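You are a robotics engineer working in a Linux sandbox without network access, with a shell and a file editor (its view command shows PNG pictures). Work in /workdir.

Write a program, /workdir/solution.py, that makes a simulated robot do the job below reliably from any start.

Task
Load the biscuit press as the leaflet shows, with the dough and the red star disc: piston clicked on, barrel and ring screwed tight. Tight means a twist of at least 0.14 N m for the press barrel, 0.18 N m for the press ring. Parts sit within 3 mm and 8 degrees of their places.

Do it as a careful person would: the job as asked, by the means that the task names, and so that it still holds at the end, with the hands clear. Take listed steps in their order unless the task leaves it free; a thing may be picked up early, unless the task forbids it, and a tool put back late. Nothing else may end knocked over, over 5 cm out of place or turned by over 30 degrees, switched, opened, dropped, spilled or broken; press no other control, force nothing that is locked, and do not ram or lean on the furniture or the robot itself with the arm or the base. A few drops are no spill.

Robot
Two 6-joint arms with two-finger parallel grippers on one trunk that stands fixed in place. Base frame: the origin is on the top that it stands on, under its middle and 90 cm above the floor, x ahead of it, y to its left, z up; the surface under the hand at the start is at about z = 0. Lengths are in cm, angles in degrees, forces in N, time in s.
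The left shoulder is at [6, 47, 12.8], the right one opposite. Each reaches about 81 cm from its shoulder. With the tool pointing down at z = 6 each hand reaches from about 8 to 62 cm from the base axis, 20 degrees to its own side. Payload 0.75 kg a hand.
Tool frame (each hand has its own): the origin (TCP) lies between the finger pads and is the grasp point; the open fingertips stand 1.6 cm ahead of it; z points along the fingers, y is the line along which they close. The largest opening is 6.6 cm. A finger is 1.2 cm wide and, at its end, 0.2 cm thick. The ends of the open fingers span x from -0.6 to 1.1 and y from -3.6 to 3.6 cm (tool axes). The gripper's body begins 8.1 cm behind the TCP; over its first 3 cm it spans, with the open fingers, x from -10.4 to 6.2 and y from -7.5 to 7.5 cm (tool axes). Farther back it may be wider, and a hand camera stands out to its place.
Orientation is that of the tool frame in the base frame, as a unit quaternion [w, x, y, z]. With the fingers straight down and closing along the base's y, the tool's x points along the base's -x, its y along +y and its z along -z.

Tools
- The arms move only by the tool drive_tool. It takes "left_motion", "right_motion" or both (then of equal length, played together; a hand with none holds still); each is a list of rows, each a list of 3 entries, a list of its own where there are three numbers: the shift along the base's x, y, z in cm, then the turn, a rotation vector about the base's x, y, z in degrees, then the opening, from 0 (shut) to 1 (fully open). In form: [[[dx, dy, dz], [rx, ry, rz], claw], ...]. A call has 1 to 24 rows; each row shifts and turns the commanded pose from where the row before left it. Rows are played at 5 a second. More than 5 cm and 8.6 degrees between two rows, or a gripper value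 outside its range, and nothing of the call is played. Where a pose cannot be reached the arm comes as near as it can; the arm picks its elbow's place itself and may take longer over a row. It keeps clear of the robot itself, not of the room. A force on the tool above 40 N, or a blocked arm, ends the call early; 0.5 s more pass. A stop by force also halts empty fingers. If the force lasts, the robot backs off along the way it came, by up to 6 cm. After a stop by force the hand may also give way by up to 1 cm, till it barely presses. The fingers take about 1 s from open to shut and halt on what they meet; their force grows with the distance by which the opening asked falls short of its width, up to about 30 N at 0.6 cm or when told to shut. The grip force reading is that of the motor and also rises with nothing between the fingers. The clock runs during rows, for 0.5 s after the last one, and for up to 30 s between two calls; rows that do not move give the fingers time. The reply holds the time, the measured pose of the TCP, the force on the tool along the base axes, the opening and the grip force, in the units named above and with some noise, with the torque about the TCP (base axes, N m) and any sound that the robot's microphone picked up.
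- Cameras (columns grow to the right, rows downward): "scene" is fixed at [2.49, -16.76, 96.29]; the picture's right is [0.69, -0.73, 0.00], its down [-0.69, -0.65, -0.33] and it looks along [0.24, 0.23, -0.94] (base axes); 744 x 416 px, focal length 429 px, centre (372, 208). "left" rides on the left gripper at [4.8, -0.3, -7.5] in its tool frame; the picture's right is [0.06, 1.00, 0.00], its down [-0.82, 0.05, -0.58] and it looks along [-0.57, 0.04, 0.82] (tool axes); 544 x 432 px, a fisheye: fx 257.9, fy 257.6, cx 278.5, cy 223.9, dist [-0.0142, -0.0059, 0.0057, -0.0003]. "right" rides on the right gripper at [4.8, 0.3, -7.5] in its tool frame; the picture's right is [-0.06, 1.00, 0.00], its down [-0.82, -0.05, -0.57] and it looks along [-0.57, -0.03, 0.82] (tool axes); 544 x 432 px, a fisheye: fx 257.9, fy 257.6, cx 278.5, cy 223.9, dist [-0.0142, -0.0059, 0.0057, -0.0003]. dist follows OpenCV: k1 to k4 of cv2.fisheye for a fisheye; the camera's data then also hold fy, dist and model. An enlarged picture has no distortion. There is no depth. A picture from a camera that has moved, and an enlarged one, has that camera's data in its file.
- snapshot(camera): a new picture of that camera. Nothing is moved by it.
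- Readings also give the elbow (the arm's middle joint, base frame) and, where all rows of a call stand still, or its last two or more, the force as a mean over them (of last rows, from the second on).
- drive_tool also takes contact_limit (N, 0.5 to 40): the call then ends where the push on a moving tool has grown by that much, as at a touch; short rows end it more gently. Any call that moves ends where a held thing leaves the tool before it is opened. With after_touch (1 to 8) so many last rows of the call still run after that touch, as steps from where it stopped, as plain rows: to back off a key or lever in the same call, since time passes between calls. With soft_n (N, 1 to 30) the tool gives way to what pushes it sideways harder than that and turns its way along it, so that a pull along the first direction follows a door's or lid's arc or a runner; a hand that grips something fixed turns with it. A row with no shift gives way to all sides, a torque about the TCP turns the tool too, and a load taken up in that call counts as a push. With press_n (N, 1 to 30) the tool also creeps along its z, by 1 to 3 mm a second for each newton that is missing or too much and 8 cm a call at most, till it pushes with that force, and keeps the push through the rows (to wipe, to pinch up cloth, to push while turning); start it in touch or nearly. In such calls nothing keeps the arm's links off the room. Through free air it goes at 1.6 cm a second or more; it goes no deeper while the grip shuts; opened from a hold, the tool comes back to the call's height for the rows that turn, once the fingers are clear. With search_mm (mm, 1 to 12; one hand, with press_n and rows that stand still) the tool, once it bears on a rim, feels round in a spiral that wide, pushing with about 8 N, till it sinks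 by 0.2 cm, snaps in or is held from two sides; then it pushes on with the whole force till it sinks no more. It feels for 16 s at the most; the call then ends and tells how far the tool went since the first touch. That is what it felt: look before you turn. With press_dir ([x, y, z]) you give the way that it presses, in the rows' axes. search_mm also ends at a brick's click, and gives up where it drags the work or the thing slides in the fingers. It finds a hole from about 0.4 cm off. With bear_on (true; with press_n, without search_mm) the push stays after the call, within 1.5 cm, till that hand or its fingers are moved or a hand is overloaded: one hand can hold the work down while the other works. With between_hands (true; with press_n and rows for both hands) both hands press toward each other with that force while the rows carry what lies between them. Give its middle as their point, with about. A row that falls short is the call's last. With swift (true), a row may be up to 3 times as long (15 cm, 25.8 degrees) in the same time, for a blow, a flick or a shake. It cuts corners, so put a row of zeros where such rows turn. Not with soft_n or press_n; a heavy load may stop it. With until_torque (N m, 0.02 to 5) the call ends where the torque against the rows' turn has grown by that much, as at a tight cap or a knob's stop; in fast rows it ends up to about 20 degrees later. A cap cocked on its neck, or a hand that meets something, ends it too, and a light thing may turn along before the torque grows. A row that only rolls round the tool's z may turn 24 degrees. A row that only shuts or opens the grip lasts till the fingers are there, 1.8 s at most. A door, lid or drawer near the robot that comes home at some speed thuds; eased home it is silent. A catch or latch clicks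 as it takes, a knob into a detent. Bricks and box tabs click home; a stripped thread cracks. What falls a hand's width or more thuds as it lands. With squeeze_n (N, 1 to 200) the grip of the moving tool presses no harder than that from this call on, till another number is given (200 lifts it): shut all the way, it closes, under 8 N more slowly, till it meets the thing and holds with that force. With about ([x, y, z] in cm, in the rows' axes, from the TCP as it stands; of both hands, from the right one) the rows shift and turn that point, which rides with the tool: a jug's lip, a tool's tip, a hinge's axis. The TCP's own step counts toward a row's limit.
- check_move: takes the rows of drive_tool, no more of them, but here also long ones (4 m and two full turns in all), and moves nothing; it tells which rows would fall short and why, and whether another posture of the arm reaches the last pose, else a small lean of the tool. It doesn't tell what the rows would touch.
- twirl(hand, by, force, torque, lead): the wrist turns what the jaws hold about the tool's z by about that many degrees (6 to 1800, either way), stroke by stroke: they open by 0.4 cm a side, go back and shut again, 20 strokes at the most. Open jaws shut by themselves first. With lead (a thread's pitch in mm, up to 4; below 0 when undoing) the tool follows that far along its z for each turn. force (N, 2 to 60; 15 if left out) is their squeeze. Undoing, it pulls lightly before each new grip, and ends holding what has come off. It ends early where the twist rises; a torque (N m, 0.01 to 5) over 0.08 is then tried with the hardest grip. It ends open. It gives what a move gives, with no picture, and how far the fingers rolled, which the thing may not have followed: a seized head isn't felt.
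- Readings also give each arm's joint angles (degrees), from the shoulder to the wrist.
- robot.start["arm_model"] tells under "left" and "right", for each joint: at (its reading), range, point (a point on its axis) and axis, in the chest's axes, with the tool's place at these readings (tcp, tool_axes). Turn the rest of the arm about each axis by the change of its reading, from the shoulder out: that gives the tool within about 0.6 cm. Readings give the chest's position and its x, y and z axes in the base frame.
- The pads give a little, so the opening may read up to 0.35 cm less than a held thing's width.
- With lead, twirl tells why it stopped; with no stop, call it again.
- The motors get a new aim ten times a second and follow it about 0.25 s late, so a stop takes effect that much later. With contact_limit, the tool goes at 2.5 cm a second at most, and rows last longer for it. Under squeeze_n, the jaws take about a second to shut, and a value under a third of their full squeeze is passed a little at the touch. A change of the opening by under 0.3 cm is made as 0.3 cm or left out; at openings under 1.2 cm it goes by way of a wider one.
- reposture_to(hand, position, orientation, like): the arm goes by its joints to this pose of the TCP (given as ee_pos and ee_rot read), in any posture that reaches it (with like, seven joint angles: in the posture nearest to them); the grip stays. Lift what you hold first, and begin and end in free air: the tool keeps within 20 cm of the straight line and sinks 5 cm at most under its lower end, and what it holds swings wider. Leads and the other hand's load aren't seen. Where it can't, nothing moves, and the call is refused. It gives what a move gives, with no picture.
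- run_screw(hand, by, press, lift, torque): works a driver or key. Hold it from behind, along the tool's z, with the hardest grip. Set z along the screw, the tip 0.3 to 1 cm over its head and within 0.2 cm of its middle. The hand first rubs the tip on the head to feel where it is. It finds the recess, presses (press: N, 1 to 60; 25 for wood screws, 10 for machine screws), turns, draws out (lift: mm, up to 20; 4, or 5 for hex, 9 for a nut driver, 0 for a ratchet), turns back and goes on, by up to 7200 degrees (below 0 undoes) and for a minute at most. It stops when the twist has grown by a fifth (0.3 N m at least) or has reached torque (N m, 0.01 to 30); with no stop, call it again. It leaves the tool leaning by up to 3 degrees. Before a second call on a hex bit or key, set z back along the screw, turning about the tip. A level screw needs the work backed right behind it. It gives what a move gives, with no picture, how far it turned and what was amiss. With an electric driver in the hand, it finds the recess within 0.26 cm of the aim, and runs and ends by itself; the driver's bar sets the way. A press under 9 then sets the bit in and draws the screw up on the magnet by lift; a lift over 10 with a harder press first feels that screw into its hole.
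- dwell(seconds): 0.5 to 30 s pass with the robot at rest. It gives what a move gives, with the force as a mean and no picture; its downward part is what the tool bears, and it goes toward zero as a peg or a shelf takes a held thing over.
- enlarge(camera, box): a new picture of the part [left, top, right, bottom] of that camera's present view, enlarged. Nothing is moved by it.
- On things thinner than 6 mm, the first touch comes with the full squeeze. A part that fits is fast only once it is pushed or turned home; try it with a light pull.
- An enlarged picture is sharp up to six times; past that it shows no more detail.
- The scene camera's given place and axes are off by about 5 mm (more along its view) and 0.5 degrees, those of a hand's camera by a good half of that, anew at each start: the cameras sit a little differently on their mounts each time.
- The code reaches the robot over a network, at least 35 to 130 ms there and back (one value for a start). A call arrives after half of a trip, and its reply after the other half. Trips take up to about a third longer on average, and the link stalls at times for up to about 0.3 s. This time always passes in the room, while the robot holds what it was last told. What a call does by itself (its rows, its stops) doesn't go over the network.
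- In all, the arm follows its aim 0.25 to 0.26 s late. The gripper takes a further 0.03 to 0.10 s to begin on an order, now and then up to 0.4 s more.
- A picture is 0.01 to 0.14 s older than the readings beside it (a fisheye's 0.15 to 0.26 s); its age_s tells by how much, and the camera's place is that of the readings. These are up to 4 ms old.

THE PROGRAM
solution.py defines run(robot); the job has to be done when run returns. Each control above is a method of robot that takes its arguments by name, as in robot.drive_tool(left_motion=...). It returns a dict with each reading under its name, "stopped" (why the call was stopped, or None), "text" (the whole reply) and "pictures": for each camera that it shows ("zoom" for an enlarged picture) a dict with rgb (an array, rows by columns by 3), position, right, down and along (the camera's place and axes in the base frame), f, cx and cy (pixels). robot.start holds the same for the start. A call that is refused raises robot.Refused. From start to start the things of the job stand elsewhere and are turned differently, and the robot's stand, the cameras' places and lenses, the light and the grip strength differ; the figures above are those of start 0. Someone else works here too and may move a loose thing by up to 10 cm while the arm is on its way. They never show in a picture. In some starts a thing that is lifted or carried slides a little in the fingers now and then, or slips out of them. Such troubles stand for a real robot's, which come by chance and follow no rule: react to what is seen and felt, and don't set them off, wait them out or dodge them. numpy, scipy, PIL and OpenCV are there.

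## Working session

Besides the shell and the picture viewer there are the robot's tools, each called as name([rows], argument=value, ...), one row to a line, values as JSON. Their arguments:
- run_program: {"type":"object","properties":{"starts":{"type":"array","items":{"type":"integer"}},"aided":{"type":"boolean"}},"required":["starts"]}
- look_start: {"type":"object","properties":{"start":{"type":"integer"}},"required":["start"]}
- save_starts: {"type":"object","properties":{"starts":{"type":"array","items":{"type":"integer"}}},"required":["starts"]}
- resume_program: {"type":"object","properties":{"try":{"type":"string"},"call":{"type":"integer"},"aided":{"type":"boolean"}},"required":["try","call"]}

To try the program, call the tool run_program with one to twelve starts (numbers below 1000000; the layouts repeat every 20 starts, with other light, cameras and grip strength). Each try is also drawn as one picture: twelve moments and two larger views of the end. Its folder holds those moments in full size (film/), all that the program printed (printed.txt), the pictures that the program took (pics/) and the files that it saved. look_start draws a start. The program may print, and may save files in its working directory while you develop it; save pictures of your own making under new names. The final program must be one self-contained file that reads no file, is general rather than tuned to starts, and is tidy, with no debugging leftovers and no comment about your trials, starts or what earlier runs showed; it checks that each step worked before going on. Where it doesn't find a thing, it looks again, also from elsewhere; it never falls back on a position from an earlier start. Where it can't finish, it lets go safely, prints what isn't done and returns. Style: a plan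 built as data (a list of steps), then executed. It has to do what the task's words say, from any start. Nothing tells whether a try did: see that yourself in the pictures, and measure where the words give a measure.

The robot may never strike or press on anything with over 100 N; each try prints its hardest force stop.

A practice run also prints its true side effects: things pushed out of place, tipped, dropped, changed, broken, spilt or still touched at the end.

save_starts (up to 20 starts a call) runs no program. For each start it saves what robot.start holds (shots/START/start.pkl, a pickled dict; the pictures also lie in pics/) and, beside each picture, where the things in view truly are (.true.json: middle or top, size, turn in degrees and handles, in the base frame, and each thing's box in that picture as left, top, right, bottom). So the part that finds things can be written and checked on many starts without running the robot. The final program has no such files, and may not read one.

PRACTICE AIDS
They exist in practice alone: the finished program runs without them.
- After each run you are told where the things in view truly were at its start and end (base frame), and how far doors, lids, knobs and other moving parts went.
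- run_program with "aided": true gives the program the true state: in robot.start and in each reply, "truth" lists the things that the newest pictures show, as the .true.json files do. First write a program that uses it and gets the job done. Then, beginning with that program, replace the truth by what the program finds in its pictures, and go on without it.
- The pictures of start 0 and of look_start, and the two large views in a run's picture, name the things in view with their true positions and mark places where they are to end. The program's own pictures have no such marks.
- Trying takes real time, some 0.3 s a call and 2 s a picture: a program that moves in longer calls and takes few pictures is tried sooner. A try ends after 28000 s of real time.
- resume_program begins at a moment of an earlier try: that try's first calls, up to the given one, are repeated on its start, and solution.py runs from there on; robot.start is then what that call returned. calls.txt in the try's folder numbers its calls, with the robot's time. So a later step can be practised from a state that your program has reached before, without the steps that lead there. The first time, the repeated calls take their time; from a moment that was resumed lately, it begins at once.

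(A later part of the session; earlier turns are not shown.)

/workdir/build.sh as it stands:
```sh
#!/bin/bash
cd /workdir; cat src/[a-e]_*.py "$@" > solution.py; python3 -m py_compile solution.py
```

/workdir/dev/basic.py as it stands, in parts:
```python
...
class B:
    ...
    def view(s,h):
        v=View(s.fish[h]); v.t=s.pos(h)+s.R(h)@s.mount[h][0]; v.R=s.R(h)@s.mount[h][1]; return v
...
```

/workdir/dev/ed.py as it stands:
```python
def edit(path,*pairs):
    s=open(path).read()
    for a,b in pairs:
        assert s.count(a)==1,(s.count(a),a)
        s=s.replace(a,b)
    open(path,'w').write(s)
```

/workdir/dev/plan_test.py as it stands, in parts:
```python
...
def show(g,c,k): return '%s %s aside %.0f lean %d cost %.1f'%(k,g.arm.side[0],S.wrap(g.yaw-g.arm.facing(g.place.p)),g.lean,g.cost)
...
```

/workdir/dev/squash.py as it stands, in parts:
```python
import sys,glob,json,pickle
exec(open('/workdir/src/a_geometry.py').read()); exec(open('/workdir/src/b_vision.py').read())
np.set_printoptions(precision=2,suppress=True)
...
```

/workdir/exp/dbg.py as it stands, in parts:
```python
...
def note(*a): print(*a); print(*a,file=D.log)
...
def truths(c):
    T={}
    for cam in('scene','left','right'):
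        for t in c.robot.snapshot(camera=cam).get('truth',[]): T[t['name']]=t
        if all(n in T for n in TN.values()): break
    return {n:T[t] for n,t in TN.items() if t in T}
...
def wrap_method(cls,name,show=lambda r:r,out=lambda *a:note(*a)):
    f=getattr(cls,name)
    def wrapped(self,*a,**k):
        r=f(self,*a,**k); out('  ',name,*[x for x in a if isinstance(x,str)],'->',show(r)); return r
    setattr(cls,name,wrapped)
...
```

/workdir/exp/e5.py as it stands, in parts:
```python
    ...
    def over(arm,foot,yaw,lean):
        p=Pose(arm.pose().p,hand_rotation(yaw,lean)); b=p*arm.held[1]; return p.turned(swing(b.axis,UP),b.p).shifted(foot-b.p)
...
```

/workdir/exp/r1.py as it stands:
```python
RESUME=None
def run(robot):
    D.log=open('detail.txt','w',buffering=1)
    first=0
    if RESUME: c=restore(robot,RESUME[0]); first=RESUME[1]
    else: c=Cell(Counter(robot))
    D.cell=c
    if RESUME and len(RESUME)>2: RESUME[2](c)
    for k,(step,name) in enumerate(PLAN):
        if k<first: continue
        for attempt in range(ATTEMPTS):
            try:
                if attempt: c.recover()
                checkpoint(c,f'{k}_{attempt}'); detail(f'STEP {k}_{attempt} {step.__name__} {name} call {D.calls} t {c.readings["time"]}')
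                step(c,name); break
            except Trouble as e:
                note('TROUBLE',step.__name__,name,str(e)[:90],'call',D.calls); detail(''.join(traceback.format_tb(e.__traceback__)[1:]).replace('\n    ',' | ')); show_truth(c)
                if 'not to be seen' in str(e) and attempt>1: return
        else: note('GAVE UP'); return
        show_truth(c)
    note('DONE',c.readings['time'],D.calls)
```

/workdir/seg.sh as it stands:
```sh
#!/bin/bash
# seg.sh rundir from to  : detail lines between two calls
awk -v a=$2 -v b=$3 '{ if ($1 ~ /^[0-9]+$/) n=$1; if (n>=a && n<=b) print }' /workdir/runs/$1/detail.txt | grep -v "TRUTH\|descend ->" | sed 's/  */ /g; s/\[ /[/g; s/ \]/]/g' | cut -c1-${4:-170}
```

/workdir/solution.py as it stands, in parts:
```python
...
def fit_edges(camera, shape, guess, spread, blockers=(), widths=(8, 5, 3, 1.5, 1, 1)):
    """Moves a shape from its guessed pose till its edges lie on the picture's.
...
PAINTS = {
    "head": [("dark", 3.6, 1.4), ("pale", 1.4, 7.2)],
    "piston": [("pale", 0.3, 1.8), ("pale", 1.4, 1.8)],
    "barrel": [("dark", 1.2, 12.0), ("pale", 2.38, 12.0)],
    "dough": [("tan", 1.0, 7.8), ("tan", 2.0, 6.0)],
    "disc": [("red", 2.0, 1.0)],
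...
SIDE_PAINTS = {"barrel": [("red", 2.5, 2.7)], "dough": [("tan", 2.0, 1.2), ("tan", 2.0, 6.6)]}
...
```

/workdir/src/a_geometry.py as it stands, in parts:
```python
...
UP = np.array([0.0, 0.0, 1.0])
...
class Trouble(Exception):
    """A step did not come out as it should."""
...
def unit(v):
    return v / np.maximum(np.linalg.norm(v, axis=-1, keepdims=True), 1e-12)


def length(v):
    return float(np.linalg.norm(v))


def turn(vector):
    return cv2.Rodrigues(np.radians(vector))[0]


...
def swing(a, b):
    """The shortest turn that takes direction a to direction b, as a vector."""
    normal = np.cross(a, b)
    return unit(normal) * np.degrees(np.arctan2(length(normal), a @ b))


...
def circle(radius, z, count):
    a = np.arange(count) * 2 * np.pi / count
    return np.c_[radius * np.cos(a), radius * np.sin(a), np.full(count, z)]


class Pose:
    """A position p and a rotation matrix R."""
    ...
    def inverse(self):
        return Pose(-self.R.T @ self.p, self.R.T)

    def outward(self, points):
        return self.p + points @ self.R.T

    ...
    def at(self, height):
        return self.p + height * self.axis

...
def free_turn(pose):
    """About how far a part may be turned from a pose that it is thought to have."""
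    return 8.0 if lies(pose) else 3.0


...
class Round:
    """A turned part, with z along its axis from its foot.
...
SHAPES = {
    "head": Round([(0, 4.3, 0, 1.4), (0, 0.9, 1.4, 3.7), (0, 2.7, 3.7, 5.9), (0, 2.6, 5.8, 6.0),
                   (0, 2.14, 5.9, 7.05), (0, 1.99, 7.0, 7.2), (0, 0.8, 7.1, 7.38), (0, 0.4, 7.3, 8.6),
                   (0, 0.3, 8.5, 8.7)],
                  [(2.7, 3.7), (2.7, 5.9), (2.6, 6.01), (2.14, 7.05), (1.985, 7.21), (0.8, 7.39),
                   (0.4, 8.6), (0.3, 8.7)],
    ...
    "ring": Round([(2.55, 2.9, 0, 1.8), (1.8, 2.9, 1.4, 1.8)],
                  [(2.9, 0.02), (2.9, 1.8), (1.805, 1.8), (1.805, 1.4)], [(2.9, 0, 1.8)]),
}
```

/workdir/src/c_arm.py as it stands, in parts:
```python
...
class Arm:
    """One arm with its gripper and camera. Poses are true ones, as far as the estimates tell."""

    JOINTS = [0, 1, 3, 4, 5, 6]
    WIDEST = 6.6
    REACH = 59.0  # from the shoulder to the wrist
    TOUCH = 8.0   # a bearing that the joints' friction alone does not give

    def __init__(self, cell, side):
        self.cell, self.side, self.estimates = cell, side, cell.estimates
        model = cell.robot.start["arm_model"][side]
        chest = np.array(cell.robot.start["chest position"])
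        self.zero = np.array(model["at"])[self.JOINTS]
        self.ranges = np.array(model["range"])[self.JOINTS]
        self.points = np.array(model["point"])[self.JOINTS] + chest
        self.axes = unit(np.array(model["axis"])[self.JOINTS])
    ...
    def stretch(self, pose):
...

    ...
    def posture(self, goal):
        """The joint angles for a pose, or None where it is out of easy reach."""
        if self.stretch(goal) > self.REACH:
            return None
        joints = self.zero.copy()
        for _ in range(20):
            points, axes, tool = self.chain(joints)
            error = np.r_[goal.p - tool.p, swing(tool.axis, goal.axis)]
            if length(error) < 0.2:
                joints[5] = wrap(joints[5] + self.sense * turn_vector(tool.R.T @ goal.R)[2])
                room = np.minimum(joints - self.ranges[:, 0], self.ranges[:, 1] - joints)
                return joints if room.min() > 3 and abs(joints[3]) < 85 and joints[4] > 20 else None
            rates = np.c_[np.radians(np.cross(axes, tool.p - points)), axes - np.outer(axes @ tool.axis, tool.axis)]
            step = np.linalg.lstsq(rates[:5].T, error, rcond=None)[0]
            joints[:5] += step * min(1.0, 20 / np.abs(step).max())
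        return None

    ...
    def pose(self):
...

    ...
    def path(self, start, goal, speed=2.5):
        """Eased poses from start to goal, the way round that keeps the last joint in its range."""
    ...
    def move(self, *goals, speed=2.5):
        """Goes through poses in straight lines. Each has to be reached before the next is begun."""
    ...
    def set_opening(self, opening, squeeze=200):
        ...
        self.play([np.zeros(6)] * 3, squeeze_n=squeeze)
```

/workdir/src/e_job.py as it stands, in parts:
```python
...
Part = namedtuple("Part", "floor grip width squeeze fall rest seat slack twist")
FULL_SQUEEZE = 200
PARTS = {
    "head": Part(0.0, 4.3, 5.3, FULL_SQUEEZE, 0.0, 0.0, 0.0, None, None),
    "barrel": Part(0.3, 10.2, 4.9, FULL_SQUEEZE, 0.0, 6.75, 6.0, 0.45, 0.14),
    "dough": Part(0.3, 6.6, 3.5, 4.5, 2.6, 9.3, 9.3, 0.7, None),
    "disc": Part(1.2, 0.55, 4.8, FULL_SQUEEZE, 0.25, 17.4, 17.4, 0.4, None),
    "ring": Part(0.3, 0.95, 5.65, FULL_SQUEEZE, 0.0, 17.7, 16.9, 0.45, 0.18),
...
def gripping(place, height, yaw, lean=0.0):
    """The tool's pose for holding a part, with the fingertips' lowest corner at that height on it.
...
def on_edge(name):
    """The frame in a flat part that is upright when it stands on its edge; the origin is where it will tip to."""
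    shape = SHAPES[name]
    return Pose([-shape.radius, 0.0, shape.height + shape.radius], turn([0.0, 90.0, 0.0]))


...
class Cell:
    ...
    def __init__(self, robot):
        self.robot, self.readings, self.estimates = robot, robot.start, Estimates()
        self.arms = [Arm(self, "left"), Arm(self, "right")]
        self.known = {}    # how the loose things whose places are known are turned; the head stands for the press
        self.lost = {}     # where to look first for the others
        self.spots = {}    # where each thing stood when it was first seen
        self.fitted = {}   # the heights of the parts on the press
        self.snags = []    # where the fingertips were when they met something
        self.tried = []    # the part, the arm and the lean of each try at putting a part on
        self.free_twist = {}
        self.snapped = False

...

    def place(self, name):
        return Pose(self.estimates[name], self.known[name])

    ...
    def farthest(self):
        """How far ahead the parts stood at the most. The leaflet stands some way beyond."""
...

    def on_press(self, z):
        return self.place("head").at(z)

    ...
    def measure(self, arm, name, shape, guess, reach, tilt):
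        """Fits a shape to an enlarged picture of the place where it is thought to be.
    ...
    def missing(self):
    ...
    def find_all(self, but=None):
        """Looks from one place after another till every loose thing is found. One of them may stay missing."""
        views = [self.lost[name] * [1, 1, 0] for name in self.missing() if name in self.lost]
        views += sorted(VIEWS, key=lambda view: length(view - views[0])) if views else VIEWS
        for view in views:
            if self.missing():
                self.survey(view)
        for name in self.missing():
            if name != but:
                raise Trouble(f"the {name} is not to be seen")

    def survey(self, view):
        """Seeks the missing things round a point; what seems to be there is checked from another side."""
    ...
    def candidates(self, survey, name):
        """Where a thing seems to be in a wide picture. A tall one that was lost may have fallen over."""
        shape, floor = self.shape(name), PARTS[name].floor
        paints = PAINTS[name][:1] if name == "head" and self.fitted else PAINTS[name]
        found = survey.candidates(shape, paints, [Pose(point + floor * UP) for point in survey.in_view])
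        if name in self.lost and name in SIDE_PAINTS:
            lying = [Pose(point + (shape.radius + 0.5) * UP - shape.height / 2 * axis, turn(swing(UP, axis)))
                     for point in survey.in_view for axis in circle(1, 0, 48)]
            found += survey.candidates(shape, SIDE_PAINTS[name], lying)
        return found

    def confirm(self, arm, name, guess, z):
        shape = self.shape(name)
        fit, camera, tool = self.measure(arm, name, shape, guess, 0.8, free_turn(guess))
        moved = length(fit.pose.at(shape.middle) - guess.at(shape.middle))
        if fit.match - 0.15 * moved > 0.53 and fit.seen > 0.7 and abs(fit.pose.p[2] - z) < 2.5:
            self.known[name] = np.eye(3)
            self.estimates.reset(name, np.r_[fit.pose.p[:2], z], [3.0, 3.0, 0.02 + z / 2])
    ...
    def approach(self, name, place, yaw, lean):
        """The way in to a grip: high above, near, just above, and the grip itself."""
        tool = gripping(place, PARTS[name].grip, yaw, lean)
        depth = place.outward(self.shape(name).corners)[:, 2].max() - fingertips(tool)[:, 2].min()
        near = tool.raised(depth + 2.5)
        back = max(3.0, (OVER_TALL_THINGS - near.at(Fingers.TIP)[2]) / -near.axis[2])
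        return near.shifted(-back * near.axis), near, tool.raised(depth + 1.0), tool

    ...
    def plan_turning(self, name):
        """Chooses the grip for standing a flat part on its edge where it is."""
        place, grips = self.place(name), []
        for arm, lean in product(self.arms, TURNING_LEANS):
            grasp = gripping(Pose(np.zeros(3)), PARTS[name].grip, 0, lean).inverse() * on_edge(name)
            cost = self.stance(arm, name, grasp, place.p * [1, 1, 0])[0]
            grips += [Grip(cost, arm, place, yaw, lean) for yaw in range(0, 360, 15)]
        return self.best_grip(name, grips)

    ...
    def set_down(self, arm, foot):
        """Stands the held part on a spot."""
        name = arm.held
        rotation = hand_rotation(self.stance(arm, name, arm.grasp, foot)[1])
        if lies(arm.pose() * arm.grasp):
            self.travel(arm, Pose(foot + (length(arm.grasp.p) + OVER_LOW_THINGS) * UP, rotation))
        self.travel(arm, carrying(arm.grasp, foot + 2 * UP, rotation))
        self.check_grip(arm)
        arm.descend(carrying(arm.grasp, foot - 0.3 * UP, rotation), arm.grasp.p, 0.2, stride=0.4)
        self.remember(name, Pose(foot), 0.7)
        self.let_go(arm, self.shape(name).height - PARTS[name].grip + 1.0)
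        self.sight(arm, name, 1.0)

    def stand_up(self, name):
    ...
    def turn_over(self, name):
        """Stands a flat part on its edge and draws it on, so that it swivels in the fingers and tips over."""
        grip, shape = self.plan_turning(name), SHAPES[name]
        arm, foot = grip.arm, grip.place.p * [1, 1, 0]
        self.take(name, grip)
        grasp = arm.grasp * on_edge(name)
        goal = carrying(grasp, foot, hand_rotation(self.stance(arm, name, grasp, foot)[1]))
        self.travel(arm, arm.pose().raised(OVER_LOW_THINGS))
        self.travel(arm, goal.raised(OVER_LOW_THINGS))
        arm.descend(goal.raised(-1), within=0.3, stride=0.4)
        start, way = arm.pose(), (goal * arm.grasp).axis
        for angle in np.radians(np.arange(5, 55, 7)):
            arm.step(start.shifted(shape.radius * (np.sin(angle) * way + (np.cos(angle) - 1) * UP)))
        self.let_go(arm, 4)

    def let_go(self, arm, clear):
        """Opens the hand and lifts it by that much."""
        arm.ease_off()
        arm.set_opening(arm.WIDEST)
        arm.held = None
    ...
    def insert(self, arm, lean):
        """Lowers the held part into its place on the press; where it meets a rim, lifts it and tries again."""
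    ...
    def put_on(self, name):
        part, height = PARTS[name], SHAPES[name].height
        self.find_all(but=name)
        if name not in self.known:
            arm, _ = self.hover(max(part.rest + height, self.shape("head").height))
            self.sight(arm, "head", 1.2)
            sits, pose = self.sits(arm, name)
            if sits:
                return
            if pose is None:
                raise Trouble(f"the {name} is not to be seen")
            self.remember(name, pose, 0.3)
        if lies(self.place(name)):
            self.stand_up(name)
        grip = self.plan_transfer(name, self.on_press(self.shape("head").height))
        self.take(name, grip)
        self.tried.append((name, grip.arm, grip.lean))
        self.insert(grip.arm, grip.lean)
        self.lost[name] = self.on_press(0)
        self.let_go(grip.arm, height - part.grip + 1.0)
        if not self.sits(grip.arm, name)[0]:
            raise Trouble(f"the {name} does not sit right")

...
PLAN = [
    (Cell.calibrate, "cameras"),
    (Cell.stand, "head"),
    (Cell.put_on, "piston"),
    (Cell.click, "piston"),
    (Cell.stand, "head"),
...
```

```bash
cd /workdir && python3 - <<'E'
import sys; sys.path.insert(0,'dev'); from ed import edit
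edit('src/a_geometry.py',
('''                  [(2.9, 0.02), (2.9, 1.8), (1.805, 1.8), (1.805, 1.4)], [(2.9, 0, 1.8)]),
}
''','''                  [(2.9, 0.02), (2.9, 1.8), (1.805, 1.8), (1.805, 1.4)], [(2.9, 0, 1.8)]),
}
# The flat parts upside down. The first ring of each is an edge that the upright part does not show.
UPTURNED = {
    "piston": Round([(0.44, 2.1, 0.14, 1.8), (0, 1.3, 0, 0.2)], [(0.44, 1.8), (2.1, 0.15), (2.1, 1.8)],
                    [(2.1, 0.14, 1.8)]),
    "disc": Round([(0, 2.48, 0, 0.4), (0, 2.13, 0.3, 0.85), (0, 1.97, 0.8, 1.0)],
                  [(2.13, 0.85), (1.97, 1.0), (2.13, 0.41), (2.48, 0.4), (2.48, 0.01)], [(2.48, 0, 0.4)]),
    "ring": Round([(2.56, 2.9, 0, 1.7), (2.65, 2.9, 1.6, 1.8), (1.8, 2.9, 0, 0.4)],
                  [(2.65, 1.8), (2.9, 0.02), (2.9, 1.8), (1.805, 0.01), (1.805, 0.4)], [(2.9, 0, 1.8)]),
}
'''))
edit('src/c_arm.py',
('''    REACH = 59.0  # from the shoulder to the wrist
    TOUCH = 8.0   # a bearing that the joints' friction alone does not give
''','''    FOLDED, REACH = 20.0, 59.0  # from the shoulder to the wrist
    TOUCH = 8.0  # a bearing that the joints' friction alone does not give
'''),
('''        if self.stretch(goal) > self.REACH:
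            return None''','''        if not self.FOLDED < self.stretch(goal) <= self.REACH:
            return None'''))
edit('src/e_job.py',
('''        self.free_twist = {}
''','''        self.upturned = set()
        self.free_twist = {}
'''),
('''        shape = SHAPES[name]
        for part, z in self.fitted.items()''','''        shape = UPTURNED[name] if name in self.upturned else SHAPES[name]
        for part, z in self.fitted.items()'''),
('''    def place(self, name):
''','''    def grip_height(self, name):
        return SHAPES[name].height - 0.9 if name in self.upturned else PARTS[name].grip

    def place(self, name):
'''),
('''        for view in views:
            if self.missing():
                self.survey(view)
''','''        for view in views:
            if self.missing() and view[0] < self.horizon() - 5:
                self.survey(view)
'''),
('''    def on_press(self, z):
''','''    def horizon(self):
        """How far ahead parts are sought. Once all have been seen, the pictures on the leaflet are left out."""
        return self.farthest() + 13 if len(self.spots) == len(PARTS) else np.inf

    def on_press(self, z):
'''),
('''        """Where a thing seems to be in a wide picture. A tall one that was lost may have fallen over."""
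        shape, floor = self.shape(name), PARTS[name].floor
        paints = PAINTS[name][:1] if name == "head" and self.fitted else PAINTS[name]
        found = survey.candidates(shape, paints, [Pose(point + floor * UP) for point in survey.in_view])
        if name in self.lost and name in SIDE_PAINTS:
            lying = [Pose(point + (shape.radius + 0.5) * UP - shape.height / 2 * axis, turn(swing(UP, axis)))
                     for point in survey.in_view for axis in circle(1, 0, 48)]
            found += survey.candidates(shape, SIDE_PAINTS[name], lying)
        return found

    def confirm(self, arm, name, guess, z):
        shape = self.shape(name)
        fit, camera, tool = self.measure(arm, name, shape, guess, 0.8, free_turn(guess))
        moved = length(fit.pose.at(shape.middle) - guess.at(shape.middle))
        if fit.match - 0.15 * moved > 0.53 and fit.seen > 0.7 and abs(fit.pose.p[2] - z) < 2.5:
''','''        """Where a thing seems to be in a wide picture. One that was lost may have fallen over."""
        self.upturned.discard(name)
        shape, points = self.shape(name), survey.in_view[survey.in_view[:, 0] < self.horizon()]
        paints = PAINTS[name][:1] if name == "head" and self.fitted else PAINTS[name]
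        standing = [Pose(point + PARTS[name].floor * UP) for point in points]
        found = survey.candidates(shape, paints, standing)
        if name in self.lost and name in UPTURNED:
            found += survey.candidates(UPTURNED[name], paints, standing)
        if name in self.lost and name in SIDE_PAINTS:
            lying = [Pose(point + (shape.radius + 0.5) * UP - shape.height / 2 * axis, turn(swing(UP, axis)))
                     for point in points for axis in circle(1, 0, 48)]
            found += survey.candidates(shape, SIDE_PAINTS[name], lying)
        return found

    def shows_underside(self, arm, name, guess):
        shape = UPTURNED[name]
        fit, camera, _ = self.measure(arm, name, shape, guess, 0.8, free_turn(guess))
        telltale = fit_edges(camera, Round(shape.solids, shape.rings[:1], []), fit.pose, [0.03] * 6, widths=(1.5, 1))
        return min(fit.match, telltale.match) > 0.58

    def confirm(self, arm, name, guess, z):
        """Takes a sighting for true if it holds from this side too. A mere picture of the thing would seem to move."""
        self.upturned.discard(name)
        if name in self.lost and name in UPTURNED and self.shows_underside(arm, name, guess):
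            self.upturned.add(name)
        shape = self.shape(name)
        fit, camera, tool = self.measure(arm, name, shape, guess, 0.8, free_turn(guess))
        moved = fit.pose.at(shape.middle) - guess.at(shape.middle)
        stays = length(np.cross(moved, unit(guess.at(shape.middle) - camera.pose.p))) < 0.6 + shape.height / 10
        if stays and fit.match - 0.15 * length(moved) > 0.53 and fit.seen > 0.7 and abs(fit.pose.p[2] - z) < 2.5:
'''),
('''        tool = gripping(place, PARTS[name].grip, yaw, lean)
        depth''','''        tool = gripping(place, self.grip_height(name), yaw, lean)
        depth'''),
('''gripping(Pose(np.zeros(3)), PARTS[name].grip, 0, lean).inverse() * on_edge(name)''','''gripping(Pose(np.zeros(3)), self.grip_height(name), 0, lean).inverse() * on_edge(name)'''),
('''self.shape(name).height - PARTS[name].grip + 1.0)
        self.sight''','''self.shape(name).height - self.grip_height(name) + 1.0)
        self.sight'''),
('''        start, way = arm.pose(), (goal * arm.grasp).axis
''','''        arm.set_opening(0, SWIVEL_SQUEEZE)
        start, way = arm.pose(), (goal * arm.grasp).axis
'''),
('''        self.let_go(arm, 4)

''','''        self.let_go(arm, 4)
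        self.find_all()
        if name in self.upturned:
            raise Trouble(f"the {name} is still upside down")

'''),
('''FULL_SQUEEZE = 200
''','''FULL_SQUEEZE, SWIVEL_SQUEEZE = 200, 7
'''),
('''            self.stand_up(name)
        grip =''','''            self.stand_up(name)
        if name in self.upturned:
            self.turn_over(name)
        grip ='''))
E
cat > exp/f2.py <<'E'
# dev only: turns the flat parts upside down first, then does the job
def _flip(c,name):
    c.find_all()
    if name not in c.upturned:
        try: c.turn_over(name)
        except Trouble as e:
            if 'still upside' not in str(e): raise
    T=truths(c).get(name); note('FLIPPED',name,T and (T['centre'],T['tilt']),name in c.upturned)
def _back(c,name):
    c.find_all()
    if name in c.upturned: c.turn_over(name)
    T=truths(c).get(name); note('BACK',name,T and (T['centre'],T['tilt']),name in c.upturned)
PLAN[:]=[PLAN[0]]+[(f,n) for n in('piston','ring','disc') for f in(_flip,_back)]
ATTEMPTS=4
wrap_method(Cell,'shows_underside',out=detail)
E
./build.sh exp/dbg.py exp/f2.py exp/r1.py; python3 dev/plan_test.py $(seq 0 19) > /tmp/plan_new.txt; cp solution.py /tmp/sol_new.py; cat old/c8a/[a-e]_*.py exp/dbg.py exp/r1.py > solution.py; python3 dev/plan_test.py $(seq 0 19) > /tmp/plan_old.txt; cp /tmp/sol_new.py solution.py; diff <(sed 's/[0-9.]*s / /' /tmp/plan_old.txt | tr '|' '\n') <(sed 's/[0-9.]*s / /' /tmp/plan_new.txt| tr '|' '\n')
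```

```text
21c21
<  ring l aside 0 lean 18 cost 6.3
---
>  ring l aside 0 lean 10 cost 6.8
26c26
<  ring l aside 15 lean 25 cost 7.2
---
>  ring l aside 45 lean 25 cost 8.2
31c31
<  ring l aside 0 lean 18 cost 6.6
---
>  ring l aside 0 lean 10 cost 6.8
41c41
<  ring l aside 0 lean 18 cost 6.7
---
>  ring l aside 0 lean 10 cost 6.9
52c52
<  ring l aside 0 lean 18 cost 6.7
---
>  ring l aside -15 lean 18 cost 7.0
62c62
<  ring l aside 0 lean 18 cost 6.8
---
>  ring l aside -15 lean 18 cost 7.0
67c67
<  ring l aside -15 lean 43 cost 8.6
---
>  ring l aside -30 lean 31 cost 8.9
82c82
<  ring l aside -30 lean 43 cost 10.9
---
>  ring l aside -30 lean 37 cost 11.2
```

```bash
cd /workdir && python3 - <<'E'
import sys; sys.path.insert(0,'dev'); from ed import edit
edit('src/c_arm.py',
('''    FOLDED, REACH = 20.0, 59.0  # from the shoulder to the wrist
    TOUCH = 8.0  # a bearing that the joints' friction alone does not give
''','''    REACH = 59.0  # from the shoulder to the wrist
    TOUCH = 8.0   # a bearing that the joints' friction alone does not give
    BRACKET = np.array([-11.0, 0.0, -13.0])  # the hand's rear corner, which has to keep off the shoulder
'''),
('''        if not self.FOLDED < self.stretch(goal) <= self.REACH:
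            return None''','''        if self.stretch(goal) > self.REACH or length(goal.outward(self.BRACKET) - self.shoulder) < 15:
            return None'''))
E
./build.sh exp/dbg.py exp/f2.py exp/r1.py; python3 dev/plan_test.py $(seq 0 19) > /tmp/plan_new.txt; diff <(sed 's/[0-9.]*s / /' /tmp/plan_old.txt | tr '|' '\n') <(sed 's/[0-9.]*s / /' /tmp/plan_new.txt| tr '|' '\n') && echo same;  python3 dev/mc.py 40 barrel:lie ring:turn disc:turn piston:turn | grep -v none
```

```text
67c67
<  ring l aside -15 lean 43 cost 8.6
---
>  ring l aside -30 lean 31 cost 8.9
82c82
<  ring l aside -30 lean 43 cost 10.9
---
>  ring l aside -30 lean 37 cost 11.2
ring:turn {-37: 38, -31: 2} cost [ 8. 11. 17.] 0.6s each
```

run_program(starts=[1042,1045,1048,1030], aided=true)

```text
start 1042: the program ran to its end; ended at 323 s after 250 calls; force stops 0; side effects: none; picture: runs/039_start1042/film.png
truly, at the start (base frame, cm): biscuit press head middle [18.0, -5.0, 4.4], turned 51.0 degrees; dough roll middle [24.3, -25.7, 4.3], turned -4.0 degrees; star disc middle [16.0, -23.2, 1.9], turned -90.0 degrees; press piston middle [20.2, 11.9, 1.3], turned 11.0 degrees; press barrel middle [27.3, 17.2, 6.4], turned -70.0 degrees; press ring middle [16.4, 18.1, 1.3], turned -70.0 degrees; biscuit press leaflet middle [50.3, 5.8, 13.3], turned -80.0 degrees; bar disc middle [26.0, -32.8, 1.9], turned -90.0 degrees; press parts tray middle [22.6, 15.5, 0.6], turned -70.0 degrees; press disc tray middle [21.0, -28.0, 0.7], turned -90.0 degrees; flower disc middle [16.0, -32.8, 1.9], turned -90.0 degrees; chopping board middle [55.0, -42.0, 0.7], turned 90.0 degrees
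truly, at the end (base frame, cm): biscuit press head middle [18.0, -5.0, 4.4], turned 51.0 degrees; dough roll middle [24.3, -25.7, 4.3], turned -4.0 degrees; star disc middle [16.0, -23.2, 1.9], turned -90.0 degrees; press piston middle [19.2, 11.8, 1.3], turned -52.0 degrees; press barrel middle [27.3, 17.2, 6.4], turned -70.0 degrees; press ring middle [21.1, 19.4, 1.3], turned -107.0 degrees; bar disc middle [26.0, -32.8, 1.9], turned -90.0 degrees; flower disc middle [16.0, -32.8, 1.9], turned -90.0 degrees; press disc tray middle [21.0, -28.0, 0.7], turned -90.0 degrees; press parts tray middle [22.6, 15.5, 0.6], turned -70.0 degrees; chopping board middle [55.0, -42.0, 0.7], turned 90.0 degrees; biscuit press leaflet middle [50.3, 5.8, 13.3], turned -80.0 degrees
   find piston: err 0.7 at [19.2, 11.8, 1.3] tilt 180
FLIPPED piston ([19.2, 11.8, 1.3], 180) False
BACK piston ([19.2, 11.8, 1.3], 180) False
   find ring: err 0.6 at [15.4, 17.3, 1.3] tilt 180
FLIPPED ring ([15.4, 17.3, 1.3], 180) True
TROUBLE _back ring stopped in row 16 (left hand): the held thing left the tool; the commanded pose is now the call 228
   find ring: err 0.4 at [21.1, 19.4, 1.3] tilt 180
TROUBLE _back ring no way to take the ring and bring it to its place call 247
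TROUBLE _back ring no way to take the ring and bring it to its place call 248
TROUBLE _back ring no way to take the ring and bring it to its place call 249
GAVE UP

start 1045: the program ran to its end; ended at 592 s after 467 calls; force stops 2, the hardest at 42 N; side effects: bp star is still touched; picture: runs/039_start1045/film.png
truly, at the start (base frame, cm): biscuit press head middle [18.0, 0.9, 4.4], turned 111.0 degrees; dough roll middle [27.9, -14.6, 4.3], turned -112.0 degrees; star disc middle [21.0, -13.2, 1.9], turned -90.0 degrees; press piston middle [20.4, 18.3, 1.3], turned -34.0 degrees; press barrel middle [31.8, 26.2, 6.4], turned -86.0 degrees; press ring middle [21.5, 30.0, 1.3], turned -86.0 degrees; press parts tray middle [26.8, 25.9, 0.6], turned -86.0 degrees; press disc tray middle [26.0, -18.0, 0.7], turned -90.0 degrees; bar disc middle [31.0, -22.8, 1.9], turned -90.0 degrees; flower disc middle [21.0, -22.8, 1.9], turned -90.0 degrees; biscuit press leaflet middle [57.3, 11.7, 13.3], turned -91.0 degrees
truly, at the end (base frame, cm): biscuit press head middle [18.9, 2.7, 4.4], turned 112.0 degrees; dough roll middle [28.0, -14.9, 4.3], turned -110.0 degrees; star disc middle [19.4, -12.5, 5.3], turned 139.0 degrees; press piston middle [25.6, 20.7, 1.3], turned -9.0 degrees; press barrel middle [31.4, 25.5, 6.4], turned -82.0 degrees; press ring middle [21.4, 30.1, 1.3], turned -73.0 degrees; press disc tray middle [26.0, -18.0, 0.7], turned -90.0 degrees; flower disc middle [21.0, -22.8, 1.9], turned -90.0 degrees; bar disc middle [31.0, -22.8, 1.9], turned -90.0 degrees; press parts tray middle [26.4, 24.8, 0.6], turned -82.0 degrees; biscuit press leaflet middle [57.3, 11.7, 13.3], turned -91.0 degrees
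   find piston: err 1.1 at [21.3, 17.7, 1.3] tilt 180
FLIPPED piston ([21.3, 17.7, 1.3], 180) True
TROUBLE _back piston the piston is not where it was call 118
   find piston: err 1.2 at [25.0, 20.3, 1.3] tilt 180
   find piston: err 1.2 at [25.5, 20.9, 1.3] tilt 0
BACK piston ([25.5, 20.9, 1.3], 0) False
   find ring: err 0.6 at [21.4, 30.3, 1.3] tilt 180
FLIPPED ring ([21.4, 30.3, 1.3], 180) True
   find ring: err 0.7 at [21.4, 30.1, 1.3] tilt 0
BACK ring ([21.4, 30.1, 1.3], 0) False
TROUBLE _flip disc stopped in row 20 (right hand): the held thing left the tool; the commanded pose is now th call 379
   find disc: err 0.6 at [24.4, -10.3, 1.3] tilt 14
   TEXT 448 ['the right wrist leant on something, up to 8 N']
   TEXT 449 ['the right wrist leant on something, up to 9 N']
   TEXT 450 ['the right wrist leant on something, up to 16 N']
   TEXT 451 ['the right wrist leant on something, up to 19 N']
   TEXT 452 ['the right wrist leant on something, up to 20 N', 'stopped in row 1 (right hand): the arm was blocked (hand on something outside); the commanded pose is now the measured one']
TROUBLE _flip disc stopped in row 1 (right hand): the arm was blocked (hand on something outside); the comman call 452
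   TEXT 463 ['stopped in row 17 (right hand): the force on the tool passed its limit at 40 N (the readings are from after the stop); the commanded pose is now the measured one']
TROUBLE _flip disc stopped in row 17 (right hand): the force on the tool passed its limit at 40 N (the readin call 463
   TEXT 466 ['stopped in row 3 (right hand): the force on the tool passed its limit at 42 N (the readings are from after the stop); the commanded pose is now the measured one']
TROUBLE _flip disc stopped in row 3 (right hand): the force on the tool passed its limit at 42 N (the reading call 466
GAVE UP

start 1048: the program ran to its end; ended at 508 s after 384 calls; force stops 0; side effects: none; picture: runs/039_start1048/film.png
truly, at the start (base frame, cm): biscuit press head middle [24.2, -9.9, 4.4], turned 41.0 degrees; dough roll middle [36.0, -23.2, 4.3], turned -90.0 degrees; star disc middle [26.0, -23.2, 1.9], turned -90.0 degrees; press piston middle [33.9, 8.2, 1.3], turned 35.0 degrees; press barrel middle [38.8, 14.8, 6.4], turned -96.0 degrees; press ring middle [29.3, 20.3, 1.3], turned -96.0 degrees; press parts tray middle [33.8, 15.3, 0.6], turned -96.0 degrees; bar disc middle [36.0, -32.8, 1.9], turned -90.0 degrees; flower disc middle [26.0, -32.8, 1.9], turned -90.0 degrees; press disc tray middle [31.0, -28.0, 0.7], turned -90.0 degrees; biscuit press leaflet middle [65.9, 4.2, 13.3], turned -99.0 degrees
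truly, at the end (base frame, cm): biscuit press head middle [24.2, -9.9, 4.4], turned 41.0 degrees; dough roll middle [36.0, -23.2, 4.3], turned -90.0 degrees; star disc middle [26.0, -23.2, 1.9], turned -90.0 degrees; press piston middle [34.8, 8.6, 2.5], turned 124.0 degrees; press barrel middle [38.8, 13.1, 6.4], turned -103.0 degrees; press ring middle [30.0, 19.7, 1.3], turned -103.0 degrees; flower disc middle [26.0, -32.8, 1.9], turned -90.0 degrees; bar disc middle [36.0, -32.8, 1.9], turned -90.0 degrees; press disc tray middle [31.0, -28.0, 0.7], turned -90.0 degrees; press parts tray middle [33.9, 14.2, 0.6], turned -103.0 degrees
TROUBLE _flip piston the fingers met something at the piston call 43
   find piston: NOT FOUND at [34.8, 8.6, 2.5] tilt 90
TROUBLE _flip piston the piston is not to be seen call 251
   find piston: NOT FOUND at [34.8, 8.6, 2.5] tilt 90
TROUBLE _flip piston the piston is not to be seen call 383

start 1030: the program ran to its end; ended at 630 s after 500 calls; force stops 0; side effects: none; picture: runs/039_start1030/film.png
truly, at the start (base frame, cm): biscuit press head middle [19.0, -1.2, 4.4], turned -34.0 degrees; dough roll middle [30.8, -18.6, 4.3], turned -93.0 degrees; star disc middle [20.8, -18.1, 1.9], turned -93.0 degrees; press piston middle [26.6, 16.3, 1.3], turned -75.0 degrees; press barrel middle [35.0, 23.3, 6.4], turned -75.0 degrees; press ring middle [24.6, 23.4, 1.3], turned 155.0 degrees; press parts tray middle [30.2, 22.0, 0.6], turned -75.0 degrees; press disc tray middle [25.6, -23.1, 0.7], turned -93.0 degrees; bar disc middle [30.3, -28.2, 1.9], turned -93.0 degrees; flower disc middle [20.3, -27.7, 1.9], turned -93.0 degrees; biscuit press leaflet middle [58.8, 13.2, 13.3], turned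 -91.0 degrees; chopping board middle [60.0, -37.0, 0.7], turned 90.0 degrees
truly, at the end (base frame, cm): biscuit press head middle [19.0, -1.2, 4.4], turned -34.0 degrees; dough roll middle [30.9, -18.5, 4.3], turned -93.0 degrees; star disc middle [23.8, -17.9, 1.5], turned -96.0 degrees; press piston middle [28.1, 18.7, 1.3], turned -97.0 degrees; press barrel middle [34.7, 23.6, 6.4], turned -75.0 degrees; press ring middle [24.6, 24.6, 1.3], turned -144.0 degrees; press disc tray middle [25.7, -23.0, 0.7], turned -93.0 degrees; bar disc middle [30.5, -28.0, 1.9], turned -93.0 degrees; flower disc middle [20.5, -27.6, 1.9], turned -93.0 degrees; press parts tray middle [29.9, 22.2, 0.6], turned -75.0 degrees
TROUBLE _flip piston the piston is not where it was call 40
   find piston: err 0.7 at [29.8, 19.0, 1.3] tilt 0
   find piston: err 0.5 at [29.1, 18.5, 1.3] tilt 180
FLIPPED piston ([29.1, 18.5, 1.3], 180) True
   find piston: err 0.6 at [28.3, 18.4, 1.3] tilt 0
BACK piston ([28.3, 18.4, 1.3], 0) False
   find ring: err 0.6 at [24.6, 24.2, 1.3] tilt 180
FLIPPED ring ([24.6, 24.2, 1.3], 180) True
   find ring: err 0.6 at [24.6, 24.6, 1.3] tilt 0
BACK ring ([24.6, 24.6, 1.3], 0) False
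   find disc: err 0.8 at [22.3, -18.0, 1.9] tilt 180
FLIPPED disc ([22.3, -18.0, 1.9], 180) True
   find disc: err 0.8 at [23.8, -17.9, 1.5] tilt 19
BACK disc ([23.8, -17.9, 1.5], 19) False
DONE 626.9 500
```

```bash
cd /workdir; grep -n -B1 -A3 "shows_underside" runs/039_start1042/detail.txt | cut -c1-200 | head -40; ./seg.sh 039_start1045 425 467 190 | grep -v stance
```

```text
120-      94 survey.move l n4 t119 [18.46  9.41 26.66] lean [ 0.27 -0.31] roll -3 N -1.4 T -0.03 w 6.56 g 0
121:   [13] shows_underside mid [ 28.99 -19.83   1.19] moved [ 0.51  0.33 -0.34] tilt [1.38 3.76] match 0.27 seen 1.00
122:   shows_underside piston -> False
123-   [14] confirm mid [ 28.91 -19.8    1.  ] moved [ 0.42  0.36 -0.12] tilt [2.51 2.57] match 0.30 seen 1.00
124:   [15] shows_underside mid [25.65 28.22  1.52] moved [-0.26  0.05 -0.05] tilt [ 0.01 -1.31] match 0.15 seen 1.00
125:   shows_underside piston -> False
126-   [16] confirm mid [25.25 28.13  0.97] moved [-0.67 -0.04 -0.18] tilt [-0.2  -0.68] match 0.19 seen 1.00
127-      99 go.move l n7 t125 [27.47 19.09 26.91] lean [ 0.06 -0.41] roll 6 N -5.5 T -0.01 w 6.56 g 0
128-   candidates ('pale', 0.3, 1.8) 181 0.4s []
--
133-      103 survey.move l n4 t130 [12.59 17.43 27.06] lean [0.08 0.51] roll -5 N -2.7 T -0.01 w 6.56 g 0
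134:   [17] shows_underside mid [ 28.76 -19.81   1.22] moved [ 0.23  0.02 -0.32] tilt [1.82 0.34] match 0.26 seen 1.00
135:   shows_underside piston -> False
136-   [18] confirm mid [ 28.7  -19.75   1.  ] moved [ 0.17  0.08 -0.13] tilt [0.69 0.89] match 0.27 seen 1.00
137-      106 go.move l n9 t134 [23.71  3.87 26.92] lean [-3.16  8.7 ] roll 4 N 3.8 T 0.03 w 6.56 g 0
138-   candidates ('pale', 0.3, 1.8) 136 0.4s [([28.4, -34.0, 0.3], [-0.0, -0.0, 1.0])]
--
140-      108 survey.move l n4 t136 [18.38  1.77 26.97] lean [-2.92  9.81] roll -2 N 2.5 T -0.07 w 6.56 g 0
141:   [19] shows_underside mid [ 28.27 -34.83   2.35] moved [-0.09 -0.87  0.81] tilt [ -0.29 -19.36] match 0.38 seen 0.74
142:   shows_underside piston -> False
143-   [20] confirm mid [ 27.2  -34.77   1.8 ] moved [-1.16 -0.81  0.68] tilt [ -1.25 -14.1 ] match 0.41 seen 0.55
144-      111 go.move l n16 t142 [24.11 36.86 25.94] lean [-1.61 -0.67] roll -0 N -7.7 T -0.01 w 6.56 g 0
145-      112 go.move l n2 t143 [23.9  37.21 25.93] lean [-0.2  -0.27] roll 1 N -0.6 T 0.00 w 6.56 g 0
--
160-      124 survey.move r n4 t166 [32.01 -8.1  26.18] lean [ -8.76 -14.89] roll -4 N 3.3 T 0.04 w 6.60 g 0
161:   [21] shows_underside mid [20.1  11.97  2.18] moved [ 0.23 -0.38  0.58] tilt [ 0.78 -1.07] match 0.90 seen 1.00
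162:   shows_underside piston -> False
163-   [22] confirm mid [20.1  11.98  1.92] moved [ 0.23 -0.38  0.73] tilt [ 0.72 -1.  ] match 0.95 seen 1.00
164-   find piston: err 0.7 at [19.2, 11.8, 1.3] tilt 180
165-FLIPPED piston ([19.2, 11.8, 1.3], 180) False
--
258-      197 survey.move l n4 t260 [14.45 15.96 27.03] lean [0.22 0.18] roll -5 N 0.1 T 0.05 w 6.60 g 0
259:   [26] shows_underside mid [34.12 13.49  1.91] moved [2.01 0.07 0.77] tilt [ 0.64 16.06] match 0.24 seen 0.20
260:   shows_underside ring -> False
261-   [27] confirm mid [33.73 13.5   2.38] moved [1.63 0.07 0.79] tilt [-13.44  -7.23] match 0.19 seen 0.26
262:   [28] shows_underside mid [16.14 16.87  1.3 ] moved [-0.11 -0.29  0.42] tilt [-0.66  0.56] match 0.83 seen 1.00
263:   shows_underside ring -> True
264-   [29] confirm mid [16.14 16.88  1.31] moved [-0.11 -0.28  0.42] tilt [-0.76  0.52] match 0.82 seen 1.00
265-   find ring: err 0.6 at [15.4, 17.3, 1.3] tilt 180
266-FLIPPED ring ([15.4, 17.3, 1.3], 180) True
 425 go.move r n24 t537 [24.52 -11.47 10.8] lean [-24.64 39.14] roll 132 N 4.3 T 0.01 w 4.78 g 33 foot [25.51 -13. 10.]
 426 go.move r n4 t538 [24.51 -11.5 10.79] lean [-24.61 39.31] roll 134 N 2.7 T -0.02 w 4.78 g 33 foot [25.49 -13.04 9.99]
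 427 go.move r n2 t539 [24.78 -11.74 9.37] lean [-25.61 38.41] roll 136 N -2.6 T 0.07 w 4.78 g 33 foot [25.79 -13.25 8.56]
 428 go.move r n2 t540 [24.91 -11.92 8.59] lean [-26.24 37.98] roll 137 N -0.0 T 0.04 w 4.78 g 33 foot [25.94 -13.41 7.78]
 429 turn_over.descend r n2 t541 [24.94 -11.99 8.31] lean [-26.4 37.67] roll 138 N 1.6 T 0.04 w 4.78 g 32 foot [25.98 -13.47 7.5]
 430 turn_over.descend r n2 t542 [24.79 -12.03 7.99] lean [-26.26 38.13] roll 138 N 3.3 T -0.04 w 4.78 g 33 foot [25.82 -13.53 7.19]
 431 turn_over.descend r n2 t543 [24.8 -11.91 7.61] lean [-26.01 38.24] roll 138 N 4.8 T -0.05 w 4.78 g 33 foot [25.82 -13.41 6.81]
 432 turn_over.descend r n1 t544 [24.83 -11.74 7.32] lean [-25.9 37.84] roll 138 N 3.5 T -0.02 w 4.78 g 32 foot [25.85 -13.23 6.5]
 433 turn_over.descend r n2 t545 [24.84 -11.78 6.98] lean [-26.06 37.56] roll 138 N 3.2 T 0.05 w 4.78 g 33 foot [25.87 -13.27 6.15]
 434 turn_over.descend r n2 t546 [24.87 -11.93 6.51] lean [-26.19 37.99] roll 139 N 4.7 T 0.07 w 4.78 g 33 foot [25.9 -13.43 5.71]
 435 turn_over.descend r n2 t547 [24.85 -12. 6.13] lean [-26.02 38.43] roll 139 N 4.2 T -0.04 w 4.78 g 33 foot [25.87 -13.51 5.33]
 436 turn_over.descend r n2 t548 [24.87 -11.87 5.81] lean [-26.15 38.1] roll 139 N 5.1 T -0.01 w 4.78 g 33 foot [25.9 -13.36 5.]
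 437 turn_over.descend r n2 t549 [24.85 -11.78 5.43] lean [-26.23 37.62] roll 140 N 4.2 T 0.03 w 4.78 g 33 foot [25.89 -13.26 4.61]
 438 turn_over.descend r n2 t550 [24.8 -11.85 5.09] lean [-26.15 37.82] roll 140 N 5.6 T 0.00 w 4.78 g 32 foot [25.83 -13.34 4.28]
 439 turn_over.descend r n2 t551 [24.78 -12.07 4.45] lean [-25.93 38.48] roll 140 N 3.4 T 0.01 w 4.78 g 33 foot [25.8 -13.58 3.66]
 440 turn_over.descend r n2 t552 [24.82 -11.9 4.15] lean [-26.04 38.01] roll 141 N 4.8 T 0.04 w 4.78 g 33 foot [25.85 -13.4 3.34]
 441 turn_over.descend r n2 t553 [24.83 -11.81 3.81] lean [-26.16 37.86] roll 141 N 7.2 T 0.00 w 4.78 g 33 foot [25.86 -13.3 2.99]
 442 turn_over.descend r n2 t554 [24.83 -11.8 3.8] lean [-26.42 37.89] roll 141 N 12.3 T 0.05 w 4.78 g 33 foot [25.87 -13.29 2.99]
 443 turn_over.set_opening r n3 t555 [24.84 -11.8 3.79] lean [-26.34 37.93] roll 141 N 12.6 T -0.00 w 4.84 g 8 foot [25.88 -13.29 2.98]
 444 _flip.turn_over r n1 t556 [24.85 -11.79 3.79] lean [-26.45 37.94] roll 141 N 13.2 T 0.05 w 4.84 g 9 foot [25.89 -13.28 2.99]
 445 _flip.turn_over r n2 t557 [24.8 -11.59 3.71] lean [-26.29 38.29] roll 141 N 13.6 T 0.04 w 4.84 g 8 foot [25.83 -13.09 2.92]
 446 _flip.turn_over r n2 t558 [24.36 -11.03 3.52] lean [-26.44 37.8] roll 141 N 9.0 T -0.04 w 4.87 g 6 foot [25.39 -12.52 2.71]
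 447 _flip.turn_over r n1 t559 [24.28 -10.9 3.49] lean [-26.19 37.73] roll 141 N 8.9 T -0.08 w 4.87 g 6 foot [25.31 -12.39 2.68]
 448 _flip.turn_over r n1 t560 [24.08 -10.67 3.39] lean [-26.05 38.01] roll 141 N 9.2 T -0.09 w 4.87 g 6 foot [25.1 -12.17 2.57]
 TEXT 448 ['the right wrist leant on something, up to 8 N']
 449 _flip.turn_over r n1 t560 [24.02 -10.51 3.36] lean [-26.1 37.94] roll 141 N 11.5 T -0.04 w 4.87 g 6 foot [25.05 -12.01 2.55]
 TEXT 449 ['the right wrist leant on something, up to 9 N']
 450 _flip.turn_over r n2 t562 [24.01 -10.28 3.3] lean [-26.22 37.75] roll 141 N 14.3 T -0.01 w 4.87 g 7 foot [25.05 -11.77 2.48]
 TEXT 450 ['the right wrist leant on something, up to 16 N']
 451 _flip.turn_over r n2 t562 [23.98 -10.06 3.25] lean [-26.25 37.79] roll 141 N 17.2 T -0.00 w 4.87 g 6 foot [25.01 -11.55 2.43]
 TEXT 451 ['the right wrist leant on something, up to 19 N']
 452 let_go.ease_off r n1 t564 [23.97 -10.04 3.28] lean [-26.21 37.93] roll 141 N -0.4 T 0.03 w 4.87 g 6 foot [25. -11.53 2.47]
 TEXT 452 ['the right wrist leant on something, up to 20 N', 'stopped in row 1 (right hand): the arm was blocked (hand on something outside); the commanded pose is now the measured one']
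TROUBLE _flip disc stopped in row 1 (right hand): the arm was blocked (hand on something outside); the comman call 452
 File "solution.py", line 1693, in _flip | try: c.turn_over(name) | ~~~~~~~~~~~^^^^^^
 File "solution.py", line 1290, in turn_over | self.let_go(arm, 4) | ~~~~~~~~~~~^^^^^^^^
 File "solution.py", line 1297, in let_go | arm.ease_off() | ~~~~~~~~~~~~^^
 File "solution.py", line 800, in ease_off | self.step(pose.raised(self.pose().p[2] - pose.p[2] + min(0.4, 0.1 + self.bearing() / 20))) | ~~~~~~~~~^^^^^^^^^^^^^^^^^^^^^^^^^^^^^^^^^^^^^^^^^^^
 File "solution.py", line 749, in step | return self.play([twist / count] * count, **options) | ~~~~~~~~~^^^^^^^^^^^^^^^^^^^^^^^^^^^^^^^^^^^^
 File "solution.py", line 708, in play | raise Trouble(stopped)

 454 go.move r n5 t565 [23.82 -10.05 11.96] lean [-25.74 38.7] roll 133 N -9.5 T -0.00 w 4.87 g 6 foot [24.84 -11.57 11.17]
 455 go.move r n2 t566 [23.93 -9.94 13.05] lean [-26.23 37.9] roll 133 N -9.2 T 0.04 w 4.87 g 6 foot [24.96 -11.44 12.24]
 456 go.move r n24 t572 [22.69 -11.52 13.38] lean [-13.98 24.96] roll 38 N -7.1 T -0.06 w 4.87 g 6 foot [23.51 -12.12 11.67]
 457 go.move r n24 t577 [20.84 -13.47 13.42] lean [-0.28 4.31] roll -86 N -7.7 T 0.05 w 4.87 g 6 foot [20.47 -13.42 11.47]
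 458 go.move r n5 t578 [20.77 -13.53 13.38] lean [0.24 3.83] roll -90 N -7.0 T -0.01 w 4.87 g 6 foot [20.37 -13.49 11.43]
 459 go.move r n2 t580 [20.51 -13.48 12.97] lean [-0.15 -0.17] roll -92 N -7.8 T 0.03 w 4.87 g 5 foot [20.13 -13.31 11.03]
 460 go.move r n3 t581 [20.51 -13.51 9.08] lean [-0.48 -1.52] roll -92 N 3.2 T 0.09 w 4.87 g 6 foot [20.13 -13.29 7.14]
 461 go.move r n9 t583 [19.99 -13.29 5.04] lean [-31.69 13.07] roll -54 N 3.8 T -0.02 w 4.87 g 6 foot [20.75 -13.6 3.23]
 [50] check_grip mid [20.73 -13.69 3.86] moved [-0.07 0.04 -0.2] tilt [27.84 -13.86] match 0.94 seen 0.92
 463 set_down.descend r n17 t588 [19.11 -12.23 6.3] lean [-49.18 20.85] roll -42 N 2.5 T -0.05 w 4.87 g 6 foot [20.27 -12.72 4.87]
 TEXT 463 ['stopped in row 17 (right hand): the force on the tool passed its limit at 40 N (the readings are from after the stop); the commanded pose is now the measured one']
TROUBLE _flip disc stopped in row 17 (right hand): the force on the tool passed its limit at 40 N (the readin call 463
 File "solution.py", line 1530, in recover | self.set_down(arm, self.spots[arm.held]) | ~~~~~~~~~~~~~^^^^^^^^^^^^^^^^^^^^^^^^^^^
 File "solution.py", line 1265, in set_down | arm.descend(carrying(arm.grasp, foot - 0.3 * UP, rotation), arm.grasp.p, 0.2, stride=0.4) | ~~~~~~~~~~~^^^^^^^^^^^^^^^^^^^^^^^^^^^^^^^^^^^^^^^^^
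 File "solution.py", line 766, in descend | self.step(goal.raised(max(off[2], -0.3) - down)) | ~~~~~~~~~^^^^^^^^^^^^^^^^^^^^^^^^^^^^^^^^^^^^^^^
 File "solution.py", line 749, in step | return self.play([twist / count] * count, **options) | ~~~~~~~~~^^^^^^^^^^^^^^^^^^^^^^^^^^^^^^^^^^^^
 File "solution.py", line 708, in play | raise Trouble(stopped)

 465 go.move r n9 t591 [18.08 -11.75 6.22] lean [-32.88 41.87] roll -42 N 38.1 T 0.97 w 4.87 g 6 foot [18.8 -12.77 4.78]
 466 go.move r n3 t592 [18.17 -11.59 6.15] lean [-32.51 42.01] roll -42 N 32.2 T 0.82 w 4.87 g 6 foot [18.88 -12.6 4.7]
 TEXT 466 ['stopped in row 3 (right hand): the force on the tool passed its limit at 42 N (the readings are from after the stop); the commanded pose is now the measured one']
TROUBLE _flip disc stopped in row 3 (right hand): the force on the tool passed its limit at 42 N (the reading call 466
 File "solution.py", line 1530, in recover | self.set_down(arm, self.spots[arm.held]) | ~~~~~~~~~~~~~^^^^^^^^^^^^^^^^^^^^^^^^^^^
 File "solution.py", line 1263, in set_down | self.travel(arm, carrying(arm.grasp, foot + 2 * UP, rotation)) | ~~~~~~~~~~~^^^^^^^^^^^^^^^^^^^^^^^^^^^^^^^^^^^^^^^^^^^^^^^^^^^
 File "solution.py", line 1100, in travel | self.go(arm, goal) | ~~~~~~~^^^^^^^^^^^
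 File "solution.py", line 1120, in go | arm.move(*min(ways, key=lambda way: way[0])[1], goal) | ~~~~~~~~^^^^^^^^^^^^^^^^^^^^^^^^^^^^^^^^^^^^^^^^^^^^^
 File "solution.py", line 733, in move | self.play([a.twist_to(b) for a, b in zip(poses, poses[1:])] + [np.zeros(6)]) | ~~~~~~~~~^^^^^^^^^^^^^^^^^^^^^^^^^^^^^^^^^^^^^^^^^^^^^^^^^^^^^^^^^^^^^
 File "solution.py", line 708, in play | raise Trouble(stopped)

GAVE UP
```

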